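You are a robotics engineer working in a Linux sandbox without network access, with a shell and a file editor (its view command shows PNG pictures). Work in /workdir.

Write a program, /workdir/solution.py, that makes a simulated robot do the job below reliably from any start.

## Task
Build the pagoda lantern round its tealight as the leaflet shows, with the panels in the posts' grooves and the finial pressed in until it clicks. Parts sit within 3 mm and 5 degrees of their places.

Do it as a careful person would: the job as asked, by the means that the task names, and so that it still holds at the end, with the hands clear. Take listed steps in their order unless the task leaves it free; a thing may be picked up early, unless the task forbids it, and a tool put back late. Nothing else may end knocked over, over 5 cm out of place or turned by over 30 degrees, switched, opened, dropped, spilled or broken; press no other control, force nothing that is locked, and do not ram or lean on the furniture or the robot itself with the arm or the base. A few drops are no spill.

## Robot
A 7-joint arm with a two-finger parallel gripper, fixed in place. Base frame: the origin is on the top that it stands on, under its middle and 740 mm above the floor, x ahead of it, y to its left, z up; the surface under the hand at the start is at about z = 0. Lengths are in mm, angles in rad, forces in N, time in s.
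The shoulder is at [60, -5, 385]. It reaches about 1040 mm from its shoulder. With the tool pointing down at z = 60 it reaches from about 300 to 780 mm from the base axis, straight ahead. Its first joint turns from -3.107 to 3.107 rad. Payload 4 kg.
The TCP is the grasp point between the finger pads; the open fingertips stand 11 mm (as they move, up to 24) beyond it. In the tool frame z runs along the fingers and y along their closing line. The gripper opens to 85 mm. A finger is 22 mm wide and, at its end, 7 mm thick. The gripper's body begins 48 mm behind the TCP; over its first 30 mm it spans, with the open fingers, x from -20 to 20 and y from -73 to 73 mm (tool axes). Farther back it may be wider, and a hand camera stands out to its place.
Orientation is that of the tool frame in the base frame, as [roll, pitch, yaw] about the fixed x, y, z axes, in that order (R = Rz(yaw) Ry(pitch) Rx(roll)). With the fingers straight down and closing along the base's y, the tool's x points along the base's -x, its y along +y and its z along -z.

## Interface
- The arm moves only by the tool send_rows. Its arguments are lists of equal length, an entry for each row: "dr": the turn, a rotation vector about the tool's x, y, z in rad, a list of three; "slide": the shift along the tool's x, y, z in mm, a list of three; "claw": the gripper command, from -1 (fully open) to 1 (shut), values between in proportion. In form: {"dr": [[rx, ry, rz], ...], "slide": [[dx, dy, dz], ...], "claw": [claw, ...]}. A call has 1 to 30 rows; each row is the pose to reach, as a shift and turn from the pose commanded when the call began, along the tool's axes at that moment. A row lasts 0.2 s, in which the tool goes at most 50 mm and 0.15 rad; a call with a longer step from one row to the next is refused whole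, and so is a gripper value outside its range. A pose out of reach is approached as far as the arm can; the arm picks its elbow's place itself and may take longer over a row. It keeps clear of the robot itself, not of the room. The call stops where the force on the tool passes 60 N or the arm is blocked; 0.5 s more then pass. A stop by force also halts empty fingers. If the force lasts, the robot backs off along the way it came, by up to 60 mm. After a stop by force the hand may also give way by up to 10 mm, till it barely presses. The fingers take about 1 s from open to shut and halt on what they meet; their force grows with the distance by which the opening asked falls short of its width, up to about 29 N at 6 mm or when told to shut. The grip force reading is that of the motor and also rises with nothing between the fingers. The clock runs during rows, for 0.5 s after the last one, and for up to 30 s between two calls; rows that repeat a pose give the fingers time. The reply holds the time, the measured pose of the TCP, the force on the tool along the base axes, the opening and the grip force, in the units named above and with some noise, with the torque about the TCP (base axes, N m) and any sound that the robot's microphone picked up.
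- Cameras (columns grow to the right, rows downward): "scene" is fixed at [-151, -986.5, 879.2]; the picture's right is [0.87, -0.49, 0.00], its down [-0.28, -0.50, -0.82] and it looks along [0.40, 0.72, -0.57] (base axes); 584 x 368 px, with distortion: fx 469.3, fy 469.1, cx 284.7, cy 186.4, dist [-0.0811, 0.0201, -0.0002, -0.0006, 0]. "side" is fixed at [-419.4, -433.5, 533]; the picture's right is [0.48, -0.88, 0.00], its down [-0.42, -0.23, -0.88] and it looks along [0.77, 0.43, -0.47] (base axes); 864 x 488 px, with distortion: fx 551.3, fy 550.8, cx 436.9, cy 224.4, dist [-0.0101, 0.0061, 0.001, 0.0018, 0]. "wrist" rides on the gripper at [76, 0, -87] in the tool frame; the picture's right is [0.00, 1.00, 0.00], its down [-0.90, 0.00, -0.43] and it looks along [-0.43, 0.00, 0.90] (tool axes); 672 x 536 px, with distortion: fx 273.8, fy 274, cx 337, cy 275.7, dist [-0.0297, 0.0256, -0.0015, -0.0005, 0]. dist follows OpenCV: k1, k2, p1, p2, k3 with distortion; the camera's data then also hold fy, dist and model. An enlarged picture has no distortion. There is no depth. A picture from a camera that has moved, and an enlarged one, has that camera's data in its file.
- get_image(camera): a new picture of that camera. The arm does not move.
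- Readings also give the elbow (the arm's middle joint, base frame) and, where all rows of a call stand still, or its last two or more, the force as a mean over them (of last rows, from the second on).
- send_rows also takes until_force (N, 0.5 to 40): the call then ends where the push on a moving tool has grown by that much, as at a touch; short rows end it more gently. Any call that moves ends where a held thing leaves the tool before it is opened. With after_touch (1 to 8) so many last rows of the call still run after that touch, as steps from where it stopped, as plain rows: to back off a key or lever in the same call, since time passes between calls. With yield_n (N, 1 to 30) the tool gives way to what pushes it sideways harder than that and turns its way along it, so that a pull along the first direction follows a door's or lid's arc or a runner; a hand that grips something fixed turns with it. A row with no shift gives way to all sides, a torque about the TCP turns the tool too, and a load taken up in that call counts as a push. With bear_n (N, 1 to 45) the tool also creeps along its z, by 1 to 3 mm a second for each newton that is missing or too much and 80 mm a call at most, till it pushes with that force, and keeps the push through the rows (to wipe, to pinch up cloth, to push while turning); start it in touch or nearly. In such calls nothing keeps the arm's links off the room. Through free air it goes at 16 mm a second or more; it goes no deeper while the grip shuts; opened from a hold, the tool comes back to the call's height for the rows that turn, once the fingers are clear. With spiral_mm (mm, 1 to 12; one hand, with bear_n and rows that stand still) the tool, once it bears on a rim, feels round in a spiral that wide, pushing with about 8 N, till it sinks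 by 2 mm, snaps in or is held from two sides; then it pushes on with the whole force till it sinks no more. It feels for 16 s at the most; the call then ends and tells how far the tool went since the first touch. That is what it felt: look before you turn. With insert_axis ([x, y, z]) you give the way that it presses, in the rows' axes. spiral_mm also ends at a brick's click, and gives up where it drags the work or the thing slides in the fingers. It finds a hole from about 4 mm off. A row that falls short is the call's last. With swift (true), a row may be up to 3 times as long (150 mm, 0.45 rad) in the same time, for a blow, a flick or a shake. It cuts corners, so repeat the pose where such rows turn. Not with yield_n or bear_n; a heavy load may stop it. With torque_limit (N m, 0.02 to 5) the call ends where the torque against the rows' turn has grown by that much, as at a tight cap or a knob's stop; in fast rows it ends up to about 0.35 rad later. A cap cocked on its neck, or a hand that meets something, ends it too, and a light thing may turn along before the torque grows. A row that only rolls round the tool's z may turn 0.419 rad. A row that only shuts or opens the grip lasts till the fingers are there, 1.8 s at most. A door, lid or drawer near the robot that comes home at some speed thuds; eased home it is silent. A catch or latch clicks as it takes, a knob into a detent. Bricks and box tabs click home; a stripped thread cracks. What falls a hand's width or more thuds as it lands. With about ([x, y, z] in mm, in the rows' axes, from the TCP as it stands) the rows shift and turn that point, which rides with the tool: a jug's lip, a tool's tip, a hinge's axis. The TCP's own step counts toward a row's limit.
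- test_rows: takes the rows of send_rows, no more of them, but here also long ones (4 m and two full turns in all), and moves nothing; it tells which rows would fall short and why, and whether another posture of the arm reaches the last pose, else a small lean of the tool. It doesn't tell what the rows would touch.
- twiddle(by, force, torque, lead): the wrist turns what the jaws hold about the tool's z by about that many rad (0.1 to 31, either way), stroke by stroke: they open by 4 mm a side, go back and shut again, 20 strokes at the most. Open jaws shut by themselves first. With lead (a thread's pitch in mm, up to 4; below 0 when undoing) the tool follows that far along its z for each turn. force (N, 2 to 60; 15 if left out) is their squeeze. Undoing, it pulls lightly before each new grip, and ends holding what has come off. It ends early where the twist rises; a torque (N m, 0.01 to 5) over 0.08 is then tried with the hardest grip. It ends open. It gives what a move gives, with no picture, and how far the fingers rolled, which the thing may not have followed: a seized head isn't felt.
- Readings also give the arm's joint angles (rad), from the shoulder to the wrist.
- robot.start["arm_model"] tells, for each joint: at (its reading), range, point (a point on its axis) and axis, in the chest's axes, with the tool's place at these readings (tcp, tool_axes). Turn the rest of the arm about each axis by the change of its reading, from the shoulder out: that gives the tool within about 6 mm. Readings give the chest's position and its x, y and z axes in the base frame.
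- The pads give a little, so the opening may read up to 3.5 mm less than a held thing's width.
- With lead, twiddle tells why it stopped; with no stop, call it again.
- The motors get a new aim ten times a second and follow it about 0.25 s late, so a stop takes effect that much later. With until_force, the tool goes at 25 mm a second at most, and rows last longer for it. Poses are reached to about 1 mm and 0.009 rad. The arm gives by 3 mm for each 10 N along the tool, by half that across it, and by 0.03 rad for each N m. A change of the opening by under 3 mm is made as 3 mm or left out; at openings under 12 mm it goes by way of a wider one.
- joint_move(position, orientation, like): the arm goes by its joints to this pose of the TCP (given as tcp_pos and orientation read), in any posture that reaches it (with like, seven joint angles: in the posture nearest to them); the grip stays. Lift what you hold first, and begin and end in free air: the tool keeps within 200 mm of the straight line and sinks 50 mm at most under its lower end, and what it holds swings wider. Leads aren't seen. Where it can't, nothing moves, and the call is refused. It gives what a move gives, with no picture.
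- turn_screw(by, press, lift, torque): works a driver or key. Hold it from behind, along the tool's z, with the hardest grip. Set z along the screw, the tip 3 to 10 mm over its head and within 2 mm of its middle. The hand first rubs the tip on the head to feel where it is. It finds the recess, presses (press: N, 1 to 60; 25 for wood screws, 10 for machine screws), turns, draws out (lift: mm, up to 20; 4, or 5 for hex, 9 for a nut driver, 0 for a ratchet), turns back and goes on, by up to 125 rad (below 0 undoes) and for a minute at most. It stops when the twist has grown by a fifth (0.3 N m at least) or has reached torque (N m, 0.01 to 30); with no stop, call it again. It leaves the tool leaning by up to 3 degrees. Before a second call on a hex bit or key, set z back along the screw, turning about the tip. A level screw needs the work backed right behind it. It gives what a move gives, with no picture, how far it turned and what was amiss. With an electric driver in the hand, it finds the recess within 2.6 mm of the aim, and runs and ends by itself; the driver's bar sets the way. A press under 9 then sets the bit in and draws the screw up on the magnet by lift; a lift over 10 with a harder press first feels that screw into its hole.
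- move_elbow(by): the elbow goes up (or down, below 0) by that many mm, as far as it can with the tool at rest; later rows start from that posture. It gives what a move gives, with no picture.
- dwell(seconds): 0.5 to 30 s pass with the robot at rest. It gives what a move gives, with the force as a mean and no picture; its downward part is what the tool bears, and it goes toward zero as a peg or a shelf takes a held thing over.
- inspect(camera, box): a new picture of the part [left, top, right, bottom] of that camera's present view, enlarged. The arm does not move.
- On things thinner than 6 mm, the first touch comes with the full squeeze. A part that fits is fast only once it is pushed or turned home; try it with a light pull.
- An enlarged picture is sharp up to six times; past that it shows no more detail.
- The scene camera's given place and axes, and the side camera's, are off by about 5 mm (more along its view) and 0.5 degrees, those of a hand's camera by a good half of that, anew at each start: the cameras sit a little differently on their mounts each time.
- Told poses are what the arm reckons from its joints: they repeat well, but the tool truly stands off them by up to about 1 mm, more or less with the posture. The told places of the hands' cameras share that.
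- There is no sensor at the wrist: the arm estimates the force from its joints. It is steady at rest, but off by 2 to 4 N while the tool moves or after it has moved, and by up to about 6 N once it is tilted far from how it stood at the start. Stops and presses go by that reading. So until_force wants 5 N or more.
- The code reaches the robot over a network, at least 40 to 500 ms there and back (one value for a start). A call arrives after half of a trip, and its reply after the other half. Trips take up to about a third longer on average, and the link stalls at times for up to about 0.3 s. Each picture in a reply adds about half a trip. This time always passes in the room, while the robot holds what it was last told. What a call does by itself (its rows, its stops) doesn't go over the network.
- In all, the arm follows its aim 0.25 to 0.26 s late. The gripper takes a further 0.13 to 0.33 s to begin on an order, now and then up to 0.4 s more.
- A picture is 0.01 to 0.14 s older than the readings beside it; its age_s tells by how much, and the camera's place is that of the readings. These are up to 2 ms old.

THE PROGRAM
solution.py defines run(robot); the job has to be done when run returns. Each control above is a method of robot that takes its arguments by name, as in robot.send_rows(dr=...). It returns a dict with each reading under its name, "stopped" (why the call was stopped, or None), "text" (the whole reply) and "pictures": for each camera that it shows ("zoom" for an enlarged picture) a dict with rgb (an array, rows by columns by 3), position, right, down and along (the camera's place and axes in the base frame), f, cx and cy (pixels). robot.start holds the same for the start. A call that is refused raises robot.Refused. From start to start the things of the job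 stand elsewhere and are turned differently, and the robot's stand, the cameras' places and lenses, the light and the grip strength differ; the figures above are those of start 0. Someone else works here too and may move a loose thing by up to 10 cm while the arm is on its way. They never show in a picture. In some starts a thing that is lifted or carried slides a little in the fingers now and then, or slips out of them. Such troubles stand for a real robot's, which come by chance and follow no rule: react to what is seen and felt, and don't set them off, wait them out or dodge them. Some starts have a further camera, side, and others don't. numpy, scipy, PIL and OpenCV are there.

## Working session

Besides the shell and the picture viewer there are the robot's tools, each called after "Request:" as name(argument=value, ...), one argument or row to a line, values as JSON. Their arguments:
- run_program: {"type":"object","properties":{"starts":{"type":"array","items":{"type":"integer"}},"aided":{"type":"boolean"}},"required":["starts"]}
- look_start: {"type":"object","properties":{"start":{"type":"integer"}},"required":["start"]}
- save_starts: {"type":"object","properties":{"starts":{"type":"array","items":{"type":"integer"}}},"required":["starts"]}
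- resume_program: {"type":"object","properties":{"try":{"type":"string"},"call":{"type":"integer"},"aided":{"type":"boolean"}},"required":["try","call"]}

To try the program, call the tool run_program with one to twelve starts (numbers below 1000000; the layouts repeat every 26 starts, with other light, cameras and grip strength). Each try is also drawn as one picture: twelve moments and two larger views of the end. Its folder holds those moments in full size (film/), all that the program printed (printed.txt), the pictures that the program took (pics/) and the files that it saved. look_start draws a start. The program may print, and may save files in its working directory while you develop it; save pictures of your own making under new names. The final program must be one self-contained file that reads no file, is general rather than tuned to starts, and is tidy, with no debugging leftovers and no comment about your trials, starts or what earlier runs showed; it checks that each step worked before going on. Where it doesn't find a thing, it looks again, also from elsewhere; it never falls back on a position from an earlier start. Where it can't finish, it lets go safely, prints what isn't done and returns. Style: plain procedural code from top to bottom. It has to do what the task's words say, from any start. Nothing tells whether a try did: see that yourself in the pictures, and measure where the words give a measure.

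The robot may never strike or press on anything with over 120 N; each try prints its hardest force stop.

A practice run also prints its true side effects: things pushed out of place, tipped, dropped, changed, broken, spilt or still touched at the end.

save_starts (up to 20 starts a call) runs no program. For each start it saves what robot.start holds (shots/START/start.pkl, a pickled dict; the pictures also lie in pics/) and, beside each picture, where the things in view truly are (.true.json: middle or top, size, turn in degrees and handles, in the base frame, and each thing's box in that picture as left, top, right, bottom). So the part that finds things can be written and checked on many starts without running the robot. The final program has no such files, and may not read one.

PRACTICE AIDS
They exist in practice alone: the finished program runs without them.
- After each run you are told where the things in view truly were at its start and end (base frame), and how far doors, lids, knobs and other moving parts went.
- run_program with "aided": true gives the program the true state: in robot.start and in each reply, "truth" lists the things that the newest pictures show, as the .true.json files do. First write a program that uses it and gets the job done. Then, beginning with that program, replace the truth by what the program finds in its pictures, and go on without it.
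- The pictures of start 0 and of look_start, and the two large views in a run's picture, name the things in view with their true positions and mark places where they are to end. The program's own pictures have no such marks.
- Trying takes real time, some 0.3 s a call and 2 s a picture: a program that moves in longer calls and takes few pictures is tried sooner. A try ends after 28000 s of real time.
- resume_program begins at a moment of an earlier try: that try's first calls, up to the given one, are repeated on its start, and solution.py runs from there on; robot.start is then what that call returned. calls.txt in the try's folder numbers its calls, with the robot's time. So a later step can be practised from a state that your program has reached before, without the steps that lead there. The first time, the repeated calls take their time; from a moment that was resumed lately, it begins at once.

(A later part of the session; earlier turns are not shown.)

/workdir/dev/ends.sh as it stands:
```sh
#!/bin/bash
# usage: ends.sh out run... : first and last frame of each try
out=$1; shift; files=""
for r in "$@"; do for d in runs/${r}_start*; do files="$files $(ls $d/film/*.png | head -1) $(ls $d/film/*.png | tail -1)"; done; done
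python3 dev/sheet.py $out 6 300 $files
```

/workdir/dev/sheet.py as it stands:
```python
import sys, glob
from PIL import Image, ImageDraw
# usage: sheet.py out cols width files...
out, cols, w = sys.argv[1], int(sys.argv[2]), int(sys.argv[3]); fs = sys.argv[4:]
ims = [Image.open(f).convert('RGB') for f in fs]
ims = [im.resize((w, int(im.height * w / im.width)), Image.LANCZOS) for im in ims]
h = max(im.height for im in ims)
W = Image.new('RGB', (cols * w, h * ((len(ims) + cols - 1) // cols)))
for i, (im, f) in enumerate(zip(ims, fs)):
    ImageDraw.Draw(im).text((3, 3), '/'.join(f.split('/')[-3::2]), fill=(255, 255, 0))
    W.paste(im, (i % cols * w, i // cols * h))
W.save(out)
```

Request:
run_program(
  starts=[209,239,271,248,226,231,258,220,223,224,208,216],
)

```text
start 209: the program ran to its end; ended at 956 s after 383 calls; force stops 0; side effects: none; picture: runs/062_start209/film.png
truly, at the start (base frame, mm): lantern plinth middle [183.0, 224.0, 12.0], turned -3.0 degrees; battery tealight middle [311.0, -95.0, 17.0], turned 92.0 degrees; grooved post middle [295.0, 551.0, 66.0], turned -90.0 degrees; fretwork panel middle [135.0, 536.0, 57.0], turned -90.0 degrees; grooved post middle [295.0, 497.0, 66.0], turned -90.0 degrees; fretwork panel middle [135.0, 424.0, 57.0], turned -90.0 degrees; grooved post middle [295.0, 443.0, 66.0], turned -90.0 degrees; fretwork panel middle [215.0, 536.0, 57.0], turned -90.0 degrees; grooved post middle [295.0, 389.0, 66.0], turned -90.0 degrees; fretwork panel middle [215.0, 424.0, 57.0], turned -90.0 degrees; large roof middle [345.0, -306.0, 27.0], turned -178.0 degrees; upper storey middle [241.0, -97.0, 25.0], turned -57.0 degrees; small roof middle [73.0, -261.0, 23.0], turned -121.0 degrees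; brass finial middle [251.0, 25.0, 10.0], turned -128.0 degrees
truly, at the end (base frame, mm): lantern plinth middle [183.0, 225.0, 12.0], turned -3.0 degrees; battery tealight middle [183.0, 225.0, 35.0], turned 179.0 degrees; grooved post middle [136.0, 183.0, 66.0], turned 87.0 degrees; fretwork panel middle [186.0, 269.0, 73.0], turned 177.0 degrees; grooved post middle [224.0, 178.0, 66.0], turned -93.0 degrees; fretwork panel middle [227.0, 222.0, 73.0], turned -93.0 degrees; grooved post middle [141.0, 271.0, 66.0], turned -93.0 degrees; fretwork panel middle [138.0, 227.0, 73.0], turned -93.0 degrees; grooved post middle [229.0, 266.0, 66.0], turned -93.0 degrees; fretwork panel middle [180.0, 181.0, 73.0], turned 177.0 degrees; large roof middle [183.0, 225.0, 144.0], turned -93.0 degrees; upper storey middle [183.0, 225.0, 187.0], turned 87.0 degrees; small roof middle [183.0, 225.0, 228.0], turned 86.0 degrees; brass finial middle [183.0, 225.0, 264.0], turned -19.0 degrees
The lantern is built and the finial clicked.

start 239: the program ran to its end; ended at 1044 s after 422 calls; force stops 0; side effects: none; picture: runs/062_start239/film.png
truly, at the start (base frame, mm): lantern plinth middle [396.0, 25.0, 12.0], turned 116.0 degrees; battery tealight middle [180.0, 53.0, 17.0], turned -168.0 degrees; grooved post middle [570.0, -351.0, 66.0], turned 135.0 degrees; fretwork panel middle [672.0, -227.0, 57.0], turned 135.0 degrees; grooved post middle [532.0, -313.0, 66.0], turned 135.0 degrees; fretwork panel middle [593.0, -148.0, 57.0], turned 135.0 degrees; grooved post middle [494.0, -274.0, 66.0], turned 135.0 degrees; fretwork panel middle [616.0, -284.0, 57.0], turned 135.0 degrees; grooved post middle [455.0, -236.0, 66.0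], turned 135.0 degrees; fretwork panel middle [537.0, -204.0, 57.0], turned 135.0 degrees; large roof middle [231.0, 231.0, 27.0], turned 127.0 degrees; small roof middle [23.0, 331.0, 23.0], turned -25.0 degrees; brass finial middle [280.0, 102.0, 10.0], turned 128.0 degrees; leaflet middle [423.0, -499.0, 133.0], turned 132.0 degrees
truly, at the end (base frame, mm): lantern plinth middle [396.0, 25.0, 12.0], turned 116.0 degrees; battery tealight middle [396.0, 26.0, 35.0], turned 173.0 degrees; grooved post middle [455.0, 4.0, 66.0], turned -154.0 degrees; fretwork panel middle [436.0, 44.0, 73.0], turned 116.0 degrees; grooved post middle [417.0, 84.0, 66.0], turned -154.0 degrees; fretwork panel middle [357.0, 6.0, 73.0], turned 116.0 degrees; grooved post middle [337.0, 46.0, 66.0], turned -154.0 degrees; fretwork panel middle [415.0, -14.0, 73.0], turned -154.0 degrees; grooved post middle [376.0, -34.0, 66.0], turned -154.0 degrees; fretwork panel middle [377.0, 65.0, 73.0], turned -154.0 degrees; large roof middle [397.0, 26.0, 144.0], turned -154.0 degrees; small roof middle [397.0, 26.0, 228.0], turned -64.0 degrees; brass finial middle [397.0, 26.0, 264.0], turned -80.0 degrees
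The panel has slid in the fingers.
The panel has slid in the fingers.
The lantern is built and the finial clicked.

start 271: the program ran to its end; ended at 1083 s after 483 calls; force stops 0; side effects: none; picture: runs/062_start271/film.png
truly, at the start (base frame, mm): lantern plinth middle [39.0, 294.0, 12.0], turned 49.0 degrees; battery tealight middle [258.0, 230.0, 17.0], turned 2.0 degrees; grooved post middle [245.0, 601.0, 66.0], turned -90.0 degrees; fretwork panel middle [85.0, 586.0, 57.0], turned -90.0 degrees; grooved post middle [245.0, 547.0, 66.0], turned -90.0 degrees; fretwork panel middle [85.0, 474.0, 57.0], turned -90.0 degrees; grooved post middle [245.0, 493.0, 66.0], turned -90.0 degrees; fretwork panel middle [165.0, 586.0, 57.0], turned -90.0 degrees; grooved post middle [245.0, 439.0, 66.0], turned -90.0 degrees; fretwork panel middle [165.0, 474.0, 57.0], turned -90.0 degrees; large roof middle [408.0, 87.0, 27.0], turned -93.0 degrees; upper storey middle [159.0, 107.0, 25.0], turned -177.0 degrees; small roof middle [65.0, -270.0, 23.0], turned -112.0 degrees; brass finial middle [243.0, 186.0, 10.0], turned 142.0 degrees; leaflet middle [490.0, 423.0, 133.0], turned -92.0 degrees
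truly, at the end (base frame, mm): lantern plinth middle [33.0, 331.0, 12.0], turned 49.0 degrees; battery tealight middle [34.0, 331.0, 35.0], turned 51.0 degrees; grooved post middle [29.0, 393.0, 66.0], turned -41.0 degrees; fretwork panel middle [4.0, 297.0, 73.0], turned -41.0 degrees; grooved post middle [95.0, 335.0, 66.0], turned -41.0 degrees; fretwork panel middle [62.0, 364.0, 73.0], turned -41.0 degrees; grooved post middle [-29.0, 326.0, 66.0], turned -131.0 degrees; fretwork panel middle [0.0, 359.0, 73.0], turned -131.0 degrees; grooved post middle [38.0, 269.0, 66.0], turned -41.0 degrees; fretwork panel middle [67.0, 302.0, 73.0], turned -131.0 degrees; large roof middle [33.0, 331.0, 144.0], turned -41.0 degrees; upper storey middle [32.0, 331.0, 187.0], turned -131.0 degrees; small roof middle [32.0, 330.0, 228.0], turned 50.0 degrees; brass finial middle [32.0, 330.0, 264.0], turned 21.0 degrees; leaflet middle [490.0, 423.0, 133.0], turned -92.0 degrees
The panel has slid in the fingers.
The panel has slid in the fingers.
The panel has slid in the fingers.
The panel has slid in the fingers.
The lantern is built and the finial clicked.

start 248: the program ran to its end; ended at 1031 s after 469 calls; force stops 0; side effects: none; picture: runs/062_start248/film.png
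truly, at the start (base frame, mm): lantern plinth middle [159.0, 333.0, 12.0], turned -4.0 degrees; battery tealight middle [225.0, -45.0, 17.0], turned -158.0 degrees; grooved post middle [345.0, 651.0, 66.0], turned -90.0 degrees; fretwork panel middle [185.0, 636.0, 57.0], turned -90.0 degrees; grooved post middle [345.0, 597.0, 66.0], turned -90.0 degrees; fretwork panel middle [185.0, 524.0, 57.0], turned -90.0 degrees; grooved post middle [345.0, 543.0, 66.0], turned -90.0 degrees; fretwork panel middle [265.0, 636.0, 57.0], turned -90.0 degrees; grooved post middle [345.0, 489.0, 66.0], turned -90.0 degrees; fretwork panel middle [265.0, 524.0, 57.0], turned -90.0 degrees; large roof middle [513.0, 175.0, 27.0], turned 168.0 degrees; upper storey middle [558.0, 33.0, 25.0], turned 79.0 degrees; small roof middle [195.0, -232.0, 23.0], turned -75.0 degrees; brass finial middle [327.0, -271.0, 10.0], turned -125.0 degrees; leaflet middle [528.0, 623.0, 133.0], turned -89.0 degrees
truly, at the end (base frame, mm): lantern plinth middle [159.0, 333.0, 12.0], turned -4.0 degrees; battery tealight middle [159.0, 333.0, 35.0], turned 18.0 degrees; grooved post middle [112.0, 292.0, 66.0], turned 176.0 degrees; fretwork panel middle [204.0, 330.0, 73.0], turned -94.0 degrees; grooved post middle [207.0, 374.0, 66.0], turned -94.0 degrees; fretwork panel middle [163.0, 377.0, 73.0], turned 176.0 degrees; grooved post middle [118.0, 380.0, 66.0], turned -94.0 degrees; fretwork panel middle [156.0, 289.0, 73.0], turned 176.0 degrees; grooved post middle [200.0, 286.0, 66.0], turned -95.0 degrees; fretwork panel middle [115.0, 336.0, 73.0], turned -94.0 degrees; large roof middle [159.0, 333.0, 144.0], turned -95.0 degrees; upper storey middle [159.0, 333.0, 187.0], turned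 175.0 degrees; small roof middle [160.0, 333.0, 228.0], turned 175.0 degrees; brass finial middle [160.0, 333.0, 264.0], turned -19.0 degrees
The panel has slid in the fingers.
The finial has slid in the fingers.
The lantern is built and the finial clicked.

start 226: the program ran to its end; ended at 841 s after 374 calls; force stops 0; side effects: none; picture: runs/062_start226/film.png
truly, at the start (base frame, mm): lantern plinth middle [358.0, -9.0, 12.0], turned 88.0 degrees; battery tealight middle [416.0, -126.0, 17.0], turned -18.0 degrees; grooved post middle [345.0, 351.0, 66.0], turned -90.0 degrees; fretwork panel middle [185.0, 336.0, 57.0], turned -90.0 degrees; grooved post middle [345.0, 297.0, 66.0], turned -90.0 degrees; fretwork panel middle [185.0, 224.0, 57.0], turned -90.0 degrees; grooved post middle [345.0, 243.0, 66.0], turned -90.0 degrees; fretwork panel middle [265.0, 336.0, 57.0], turned -90.0 degrees; grooved post middle [345.0, 189.0, 66.0], turned -90.0 degrees; fretwork panel middle [265.0, 224.0, 57.0], turned -90.0 degrees; large roof middle [118.0, -244.0, 27.0], turned -93.0 degrees; upper storey middle [530.0, -296.0, 25.0], turned -82.0 degrees; small roof middle [259.0, -507.0, 23.0], turned 31.0 degrees; brass finial middle [272.0, -168.0, 10.0], turned -122.0 degrees
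truly, at the end (base frame, mm): lantern plinth middle [358.0, -9.0, 12.0], turned 88.0 degrees; battery tealight middle [359.0, -10.0, 35.0], turned 3.0 degrees; grooved post middle [401.0, -55.0, 66.0], turned 88.0 degrees; fretwork panel middle [360.0, 34.0, 73.0], turned 178.0 degrees; grooved post middle [404.0, 33.0, 66.0], turned 88.0 degrees; fretwork panel middle [314.0, -8.0, 73.0], turned 88.0 degrees; grooved post middle [312.0, -52.0, 66.0], turned 88.0 degrees; fretwork panel middle [357.0, -54.0, 73.0], turned 178.0 degrees; grooved post middle [316.0, 36.0, 66.0], turned 87.0 degrees; fretwork panel middle [402.0, -10.0, 73.0], turned -92.0 degrees; large roof middle [359.0, -10.0, 144.0], turned -2.0 degrees; upper storey middle [358.0, -10.0, 187.0], turned -92.0 degrees; small roof middle [359.0, -10.0, 228.0], turned 88.0 degrees; brass finial middle [359.0, -10.0, 264.0], turned -76.0 degrees
The panel has slid in the fingers.
The lantern is built and the finial clicked.

start 231: the program ran to its end; ended at 975 s after 440 calls; force stops 0; side effects: none; picture: runs/062_start231/film.png
truly, at the start (base frame, mm): lantern plinth middle [376.0, -138.0, 12.0], turned -147.0 degrees; battery tealight middle [226.0, -119.0, 17.0], turned -31.0 degrees; grooved post middle [570.0, -351.0, 66.0], turned 135.0 degrees; fretwork panel middle [672.0, -227.0, 57.0], turned 135.0 degrees; grooved post middle [532.0, -313.0, 66.0], turned 135.0 degrees; fretwork panel middle [593.0, -148.0, 57.0], turned 135.0 degrees; grooved post middle [494.0, -274.0, 66.0], turned 135.0 degrees; fretwork panel middle [616.0, -284.0, 57.0], turned 135.0 degrees; grooved post middle [455.0, -236.0, 66.0], turned 135.0 degrees; fretwork panel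 middle [537.0, -204.0, 57.0], turned 135.0 degrees; large roof middle [306.0, 148.0, 27.0], turned 145.0 degrees; upper storey middle [-4.0, 308.0, 25.0], turned 73.0 degrees; small roof middle [158.0, 376.0, 23.0], turned 105.0 degrees; brass finial middle [142.0, 64.0, 10.0], turned 81.0 degrees
truly, at the end (base frame, mm): lantern plinth middle [377.0, -138.0, 12.0], turned -147.0 degrees; battery tealight middle [376.0, -137.0, 35.0], turned 2.0 degrees; grooved post middle [438.0, -150.0, 66.0], turned 123.0 degrees; fretwork panel middle [353.0, -101.0, 73.0], turned -147.0 degrees; grooved post middle [389.0, -77.0, 66.0], turned 123.0 degrees; fretwork panel middle [401.0, -174.0, 73.0], turned -146.0 degrees; grooved post middle [364.0, -199.0, 66.0], turned -147.0 degrees; fretwork panel middle [340.0, -162.0, 73.0], turned 124.0 degrees; grooved post middle [316.0, -125.0, 66.0], turned 123.0 degrees; fretwork panel middle [414.0, -113.0, 73.0], turned 123.0 degrees; large roof middle [377.0, -137.0, 144.0], turned 33.0 degrees; upper storey middle [377.0, -136.0, 187.0], turned -57.0 degrees; small roof middle [376.0, -136.0, 228.0], turned -57.0 degrees; brass finial middle [376.0, -136.0, 264.0], turned 64.0 degrees
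The post has slid in the fingers.
The panel has slipped out of the fingers.
The panel has slid in the fingers.
The large roof has slipped out of the fingers.
The large roof is not seen where it was.
The small roof has slid in the fingers.
The lantern is built and the finial clicked.

start 258: the program ran to its end; ended at 934 s after 381 calls; force stops 0; side effects: none; picture: runs/062_start258/film.png
truly, at the start (base frame, mm): lantern plinth middle [512.0, 59.0, 12.0], turned -162.0 degrees; battery tealight middle [345.0, -34.0, 17.0], turned 2.0 degrees; grooved post middle [570.0, -351.0, 66.0], turned 135.0 degrees; fretwork panel middle [672.0, -227.0, 57.0], turned 135.0 degrees; grooved post middle [532.0, -313.0, 66.0], turned 135.0 degrees; fretwork panel middle [593.0, -148.0, 57.0], turned 135.0 degrees; grooved post middle [494.0, -274.0, 66.0], turned 135.0 degrees; fretwork panel middle [616.0, -284.0, 57.0], turned 135.0 degrees; grooved post middle [455.0, -236.0, 66.0], turned 135.0 degrees; fretwork panel middle [537.0, -204.0, 57.0], turned 135.0 degrees; large roof middle [203.0, 227.0, 27.0], turned 134.0 degrees; upper storey middle [200.0, -105.0, 25.0], turned -170.0 degrees; small roof middle [103.0, 431.0, 23.0], turned 106.0 degrees; brass finial middle [304.0, 151.0, 10.0], turned -117.0 degrees; leaflet middle [366.0, -459.0, 133.0], turned 122.0 degrees
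truly, at the end (base frame, mm): lantern plinth middle [512.0, 59.0, 12.0], turned -162.0 degrees; battery tealight middle [512.0, 59.0, 35.0], turned 20.0 degrees; grooved post middle [484.0, 3.0, 66.0], turned -161.0 degrees; fretwork panel middle [554.0, 73.0, 73.0], turned 108.0 degrees; grooved post middle [540.0, 114.0, 66.0], turned -162.0 degrees; fretwork panel middle [470.0, 45.0, 73.0], turned 108.0 degrees; grooved post middle [457.0, 87.0, 66.0], turned -162.0 degrees; fretwork panel middle [498.0, 101.0, 73.0], turned -162.0 degrees; grooved post middle [568.0, 31.0, 66.0], turned -162.0 degrees; fretwork panel middle [526.0, 17.0, 73.0], turned -162.0 degrees; large roof middle [513.0, 60.0, 144.0], turned -162.0 degrees; upper storey middle [513.0, 59.0, 187.0], turned 109.0 degrees; small roof middle [513.0, 60.0, 228.0], turned 19.0 degrees; brass finial middle [513.0, 60.0, 264.0], turned 122.0 degrees
The panel has slid in the fingers.
The panel has slid in the fingers.
The lantern is built and the finial clicked.

start 220: the program ran to its end; ended at 885 s after 369 calls; force stops 0; side effects: none; picture: runs/062_start220/film.png
truly, at the start (base frame, mm): lantern plinth middle [416.0, 179.0, 12.0], turned -15.0 degrees; battery tealight middle [542.0, -57.0, 17.0], turned -145.0 degrees; grooved post middle [345.0, 551.0, 66.0], turned -90.0 degrees; fretwork panel middle [185.0, 536.0, 57.0], turned -90.0 degrees; grooved post middle [345.0, 497.0, 66.0], turned -90.0 degrees; fretwork panel middle [185.0, 424.0, 57.0], turned -90.0 degrees; grooved post middle [345.0, 443.0, 66.0], turned -90.0 degrees; fretwork panel middle [265.0, 536.0, 57.0], turned -90.0 degrees; grooved post middle [345.0, 389.0, 66.0],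 turned -90.0 degrees; fretwork panel middle [265.0, 424.0, 57.0], turned -90.0 degrees; large roof middle [209.0, -107.0, 27.0], turned -98.0 degrees; upper storey middle [141.0, 154.0, 25.0], turned -84.0 degrees; small roof middle [136.0, -285.0, 23.0], turned 115.0 degrees; brass finial middle [423.0, -237.0, 10.0], turned -25.0 degrees; leaflet middle [532.0, 548.0, 133.0], turned -95.0 degrees
truly, at the end (base frame, mm): lantern plinth middle [416.0, 179.0, 12.0], turned -15.0 degrees; battery tealight middle [416.0, 178.0, 35.0], turned -115.0 degrees; grooved post middle [470.0, 210.0, 66.0], turned 165.0 degrees; fretwork panel middle [427.0, 221.0, 73.0], turned 165.0 degrees; grooved post middle [447.0, 125.0, 66.0], turned 165.0 degrees; fretwork panel middle [459.0, 167.0, 73.0], turned -105.0 degrees; grooved post middle [362.0, 148.0, 66.0], turned 75.0 degrees; fretwork panel middle [374.0, 190.0, 73.0], turned -105.0 degrees; grooved post middle [385.0, 233.0, 66.0], turned 165.0 degrees; fretwork panel middle [404.0, 136.0, 73.0], turned 165.0 degrees; large roof middle [415.0, 178.0, 144.0], turned -105.0 degrees; upper storey middle [415.0, 178.0, 187.0], turned -105.0 degrees; small roof middle [415.0, 178.0, 228.0], turned 75.0 degrees; brass finial middle [415.0, 178.0, 264.0], turned -76.0 degrees
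The post has slid in the fingers.
The small roof has slid in the fingers.
The lantern is built and the finial clicked.

start 223: the program ran to its end; ended at 869 s after 394 calls; force stops 0; side effects: none; picture: runs/062_start223/film.png
truly, at the start (base frame, mm): lantern plinth middle [356.0, 182.0, 12.0], turned -46.0 degrees; battery tealight middle [137.0, 176.0, 17.0], turned -94.0 degrees; grooved post middle [345.0, 551.0, 66.0], turned -90.0 degrees; fretwork panel middle [185.0, 536.0, 57.0], turned -90.0 degrees; grooved post middle [345.0, 497.0, 66.0], turned -90.0 degrees; fretwork panel middle [185.0, 424.0, 57.0], turned -90.0 degrees; grooved post middle [345.0, 443.0, 66.0], turned -90.0 degrees; fretwork panel middle [265.0, 536.0, 57.0], turned -90.0 degrees; grooved post middle [345.0, 389.0, 66.0], turned -90.0 degrees; fretwork panel middle [265.0, 424.0, 57.0], turned -90.0 degrees; large roof middle [223.0, -125.0, 27.0], turned -89.0 degrees; upper storey middle [211.0, 18.0, 25.0], turned -43.0 degrees; small roof middle [159.0, -329.0, 23.0], turned -114.0 degrees; brass finial middle [334.0, -286.0, 10.0], turned 112.0 degrees
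truly, at the end (base frame, mm): lantern plinth middle [357.0, 182.0, 12.0], turned -46.0 degrees; battery tealight middle [357.0, 182.0, 35.0], turned 41.0 degrees; grooved post middle [419.0, 181.0, 66.0], turned -136.0 degrees; fretwork panel middle [388.0, 213.0, 73.0], turned 134.0 degrees; grooved post middle [358.0, 244.0, 66.0], turned -136.0 degrees; fretwork panel middle [326.0, 213.0, 73.0], turned -136.0 degrees; grooved post middle [356.0, 120.0, 66.0], turned -135.0 degrees; fretwork panel middle [325.0, 151.0, 73.0], turned 134.0 degrees; grooved post middle [295.0, 183.0, 66.0], turned -136.0 degrees; fretwork panel middle [387.0, 150.0, 73.0], turned -136.0 degrees; large roof middle [356.0, 181.0, 144.0], turned -46.0 degrees; upper storey middle [357.0, 181.0, 187.0], turned -45.0 degrees; small roof middle [357.0, 181.0, 228.0], turned 44.0 degrees; brass finial middle [357.0, 181.0, 264.0], turned 149.0 degrees
The lantern is built and the finial clicked.

start 224: the program ran to its end; ended at 814 s after 358 calls; force stops 0; side effects: none; picture: runs/062_start224/film.png
truly, at the start (base frame, mm): lantern plinth middle [238.0, 196.0, 12.0], turned -155.0 degrees; battery tealight middle [290.0, -141.0, 17.0], turned 40.0 degrees; grooved post middle [669.0, 252.0, 66.0], turned -135.0 degrees; fretwork panel middle [545.0, 354.0, 57.0], turned -135.0 degrees; grooved post middle [631.0, 214.0, 66.0], turned -135.0 degrees; fretwork panel middle [466.0, 275.0, 57.0], turned -135.0 degrees; grooved post middle [593.0, 175.0, 66.0], turned -135.0 degrees; fretwork panel middle [602.0, 298.0, 57.0], turned -135.0 degrees; grooved post middle [554.0, 137.0, 66.0], turned -135.0 degrees; fretwork panel middle [523.0,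 218.0, 57.0], turned -135.0 degrees; large roof middle [443.0, 35.0, 27.0], turned 154.0 degrees; upper storey middle [148.0, -156.0, 25.0], turned -17.0 degrees; small roof middle [-2.0, -280.0, 23.0], turned -161.0 degrees; brass finial middle [265.0, -270.0, 10.0], turned -135.0 degrees; leaflet middle [822.0, 40.0, 133.0], turned -127.0 degrees
truly, at the end (base frame, mm): lantern plinth middle [238.0, 196.0, 12.0], turned -155.0 degrees; battery tealight middle [238.0, 196.0, 35.0], turned 110.0 degrees; grooved post middle [216.0, 137.0, 66.0], turned 115.0 degrees; fretwork panel middle [277.0, 214.0, 73.0], turned -65.0 degrees; grooved post middle [259.0, 254.0, 66.0], turned -156.0 degrees; fretwork panel middle [219.0, 236.0, 73.0], turned -155.0 degrees; grooved post middle [296.0, 174.0, 66.0], turned -155.0 degrees; fretwork panel middle [197.0, 178.0, 73.0], turned -65.0 degrees; grooved post middle [179.0, 217.0, 66.0], turned -156.0 degrees; fretwork panel middle [256.0, 156.0, 73.0], turned -155.0 degrees; large roof middle [237.0, 196.0, 144.0], turned -155.0 degrees; upper storey middle [237.0, 196.0, 187.0], turned 25.0 degrees; small roof middle [237.0, 196.0, 228.0], turned -65.0 degrees; brass finial middle [237.0, 196.0, 264.0], turned -4.0 degrees
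The lantern is built and the finial clicked.

start 208: the program ran to its end; ended at 934 s after 373 calls; force stops 0; side effects: none; picture: runs/062_start208/film.png
truly, at the start (base frame, mm): lantern plinth middle [427.0, 152.0, 12.0], turned -95.0 degrees; battery tealight middle [302.0, -365.0, 17.0], turned -46.0 degrees; grooved post middle [775.0, 287.0, 66.0], turned -135.0 degrees; fretwork panel middle [651.0, 390.0, 57.0], turned -135.0 degrees; grooved post middle [737.0, 249.0, 66.0], turned -135.0 degrees; fretwork panel middle [572.0, 310.0, 57.0], turned -135.0 degrees; grooved post middle [699.0, 211.0, 66.0], turned -135.0 degrees; fretwork panel middle [708.0, 333.0, 57.0], turned -135.0 degrees; grooved post middle [660.0, 173.0, 66.0], turned -135.0 degrees; fretwork panel middle [629.0, 254.0, 57.0], turned -135.0 degrees; large roof middle [218.0, 61.0, 27.0], turned -138.0 degrees; upper storey middle [468.0, -255.0, 25.0], turned 151.0 degrees; small roof middle [89.0, -285.0, 23.0], turned -66.0 degrees; brass finial middle [533.0, -130.0, 10.0], turned 32.0 degrees
truly, at the end (base frame, mm): lantern plinth middle [427.0, 152.0, 12.0], turned -95.0 degrees; battery tealight middle [427.0, 152.0, 35.0], turned 39.0 degrees; grooved post middle [379.0, 112.0, 66.0], turned 85.0 degrees; fretwork panel middle [383.0, 156.0, 73.0], turned 85.0 degrees; grooved post middle [387.0, 200.0, 66.0], turned 84.0 degrees; fretwork panel middle [431.0, 196.0, 73.0], turned 175.0 degrees; grooved post middle [467.0, 104.0, 66.0], turned 175.0 degrees; fretwork panel middle [423.0, 108.0, 73.0], turned 175.0 degrees; grooved post middle [475.0, 192.0, 66.0], turned 175.0 degrees; fretwork panel middle [471.0, 148.0, 73.0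], turned -95.0 degrees; large roof middle [426.0, 153.0, 144.0], turned 175.0 degrees; upper storey middle [427.0, 153.0, 187.0], turned 175.0 degrees; small roof middle [426.0, 153.0, 228.0], turned -95.0 degrees; brass finial middle [426.0, 153.0, 264.0], turned 121.0 degrees
The panel has slid in the fingers.
The panel has slid in the fingers.
The small roof has slid in the fingers.
The lantern is built and the finial clicked.

start 216: the program ran to its end; ended at 856 s after 350 calls; force stops 0; side effects: none; picture: runs/062_start216/film.png
truly, at the start (base frame, mm): lantern plinth middle [448.0, 142.0, 12.0], turned 130.0 degrees; battery tealight middle [300.0, -233.0, 17.0], turned -52.0 degrees; grooved post middle [704.0, 287.0, 66.0], turned -135.0 degrees; fretwork panel middle [581.0, 390.0, 57.0], turned -135.0 degrees; grooved post middle [666.0, 249.0, 66.0], turned -135.0 degrees; fretwork panel middle [501.0, 310.0, 57.0], turned -135.0 degrees; grooved post middle [628.0, 211.0, 66.0], turned -135.0 degrees; fretwork panel middle [637.0, 333.0, 57.0], turned -135.0 degrees; grooved post middle [590.0, 173.0, 66.0], turned -135.0 degrees; fretwork panel middle [558.0, 254.0, 57.0], turned -135.0 degrees; large roof middle [337.0, -58.0, 27.0], turned -49.0 degrees; upper storey middle [184.0, -133.0, 25.0], turned 60.0 degrees; small roof middle [49.0, -315.0, 23.0], turned -110.0 degrees; brass finial middle [250.0, 50.0, 10.0], turned -123.0 degrees; leaflet middle [734.0, 65.0, 133.0], turned -120.0 degrees
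truly, at the end (base frame, mm): lantern plinth middle [448.0, 142.0, 12.0], turned 130.0 degrees; battery tealight middle [448.0, 142.0, 35.0], turned -12.0 degrees; grooved post middle [444.0, 80.0, 66.0], turned 130.0 degrees; fretwork panel middle [477.0, 109.0, 73.0], turned -139.0 degrees; grooved post middle [510.0, 137.0, 66.0], turned 130.0 degrees; fretwork panel middle [420.0, 176.0, 73.0], turned -140.0 degrees; grooved post middle [386.0, 147.0, 66.0], turned 130.0 degrees; fretwork panel middle [415.0, 114.0, 73.0], turned 130.0 degrees; grooved post middle [453.0, 204.0, 66.0], turned 131.0 degrees; fretwork panel middle [482.0, 171.0, 73.0], turned 130.0 degrees; large roof middle [449.0, 142.0, 144.0], turned 130.0 degrees; upper storey middle [449.0, 142.0, 187.0], turned 130.0 degrees; small roof middle [449.0, 142.0, 228.0], turned -50.0 degrees; brass finial middle [449.0, 142.0, 264.0], turned 124.0 degrees
The lantern is built and the finial clicked.
```

```bash
cd /workdir; dev/ends.sh out/e1.png 062; python3 dev/sheet.py out/c6.png 5 330 $(ls runs/062_start239/pics/*_zoom.png | tail -13 | head -10); md5sum solution.py
```

```text
771679040625710ecf0456bd781782be  solution.py
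```

View /workdir/out/e1.png

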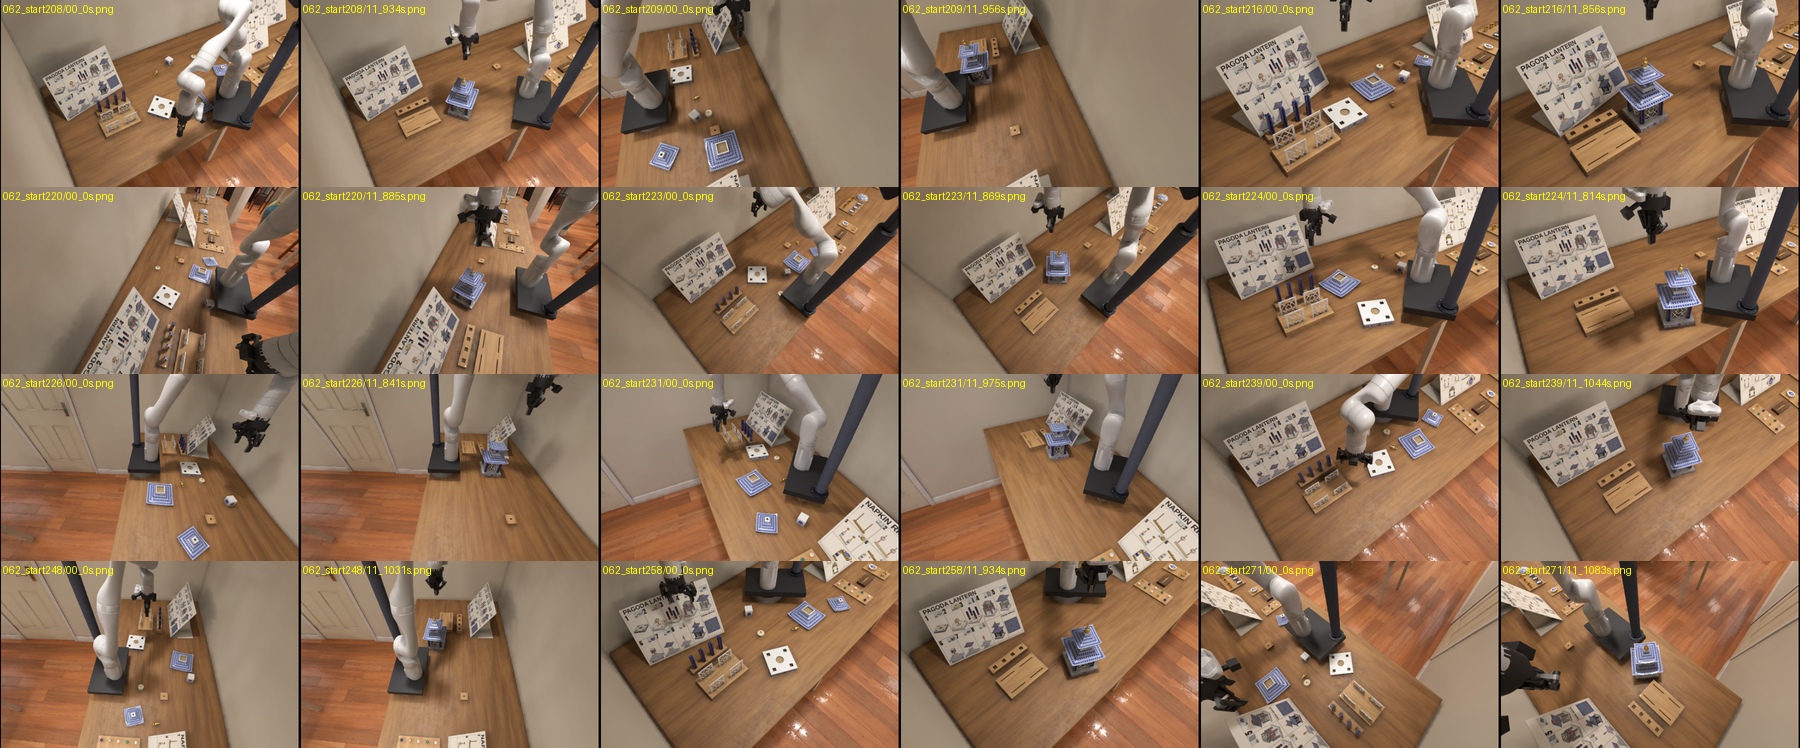

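View /workdir/out/c6.png

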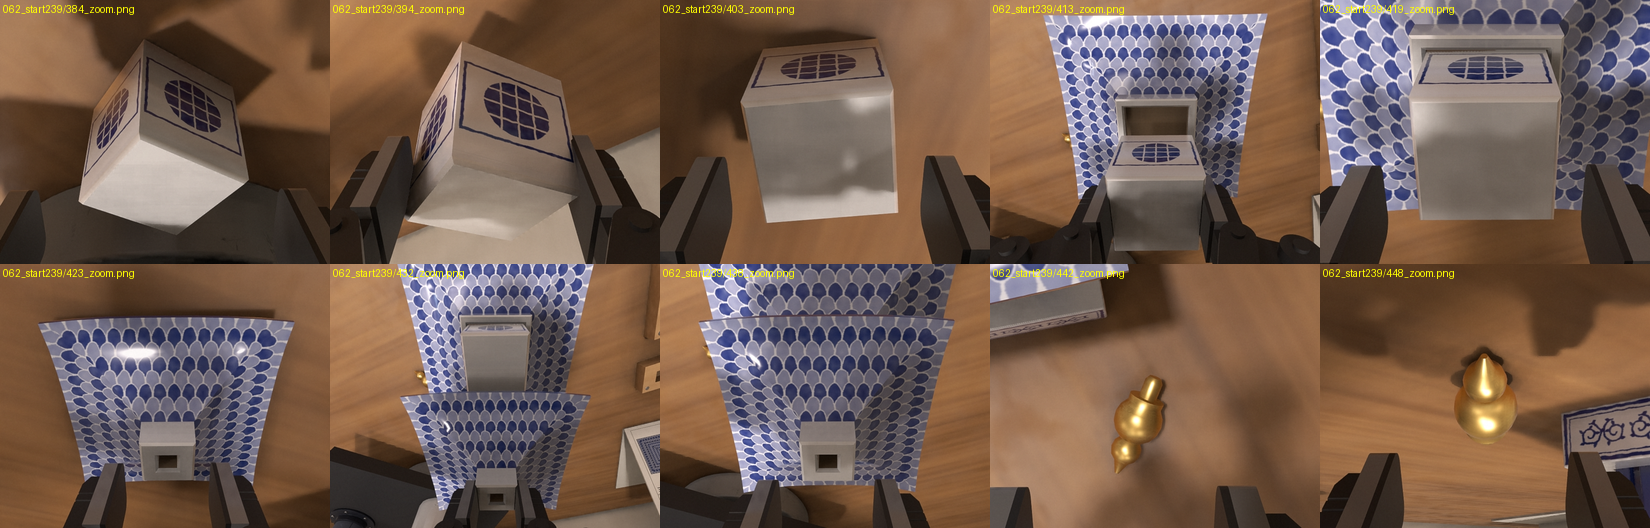

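```bash
cd /workdir && md5sum solution.py dev/final_062.py && wc -l solution.py && python3 -m py_compile solution.py && echo compiles && grep -nE "open\(|np\.load|pickle|imread|imwrite|truth|\.save\(" solution.py | head -20; grep -nE "^(import|from) " solution.py
```

```text
771679040625710ecf0456bd781782be  solution.py
771679040625710ecf0456bd781782be  dev/final_062.py
2136 solution.py
compiles
6:from collections import namedtuple
7:from itertools import chain, product
9:import cv2
10:import numpy as np
11:from scipy import ndimage, optimize
12:from scipy.spatial.transform import Rotation
```

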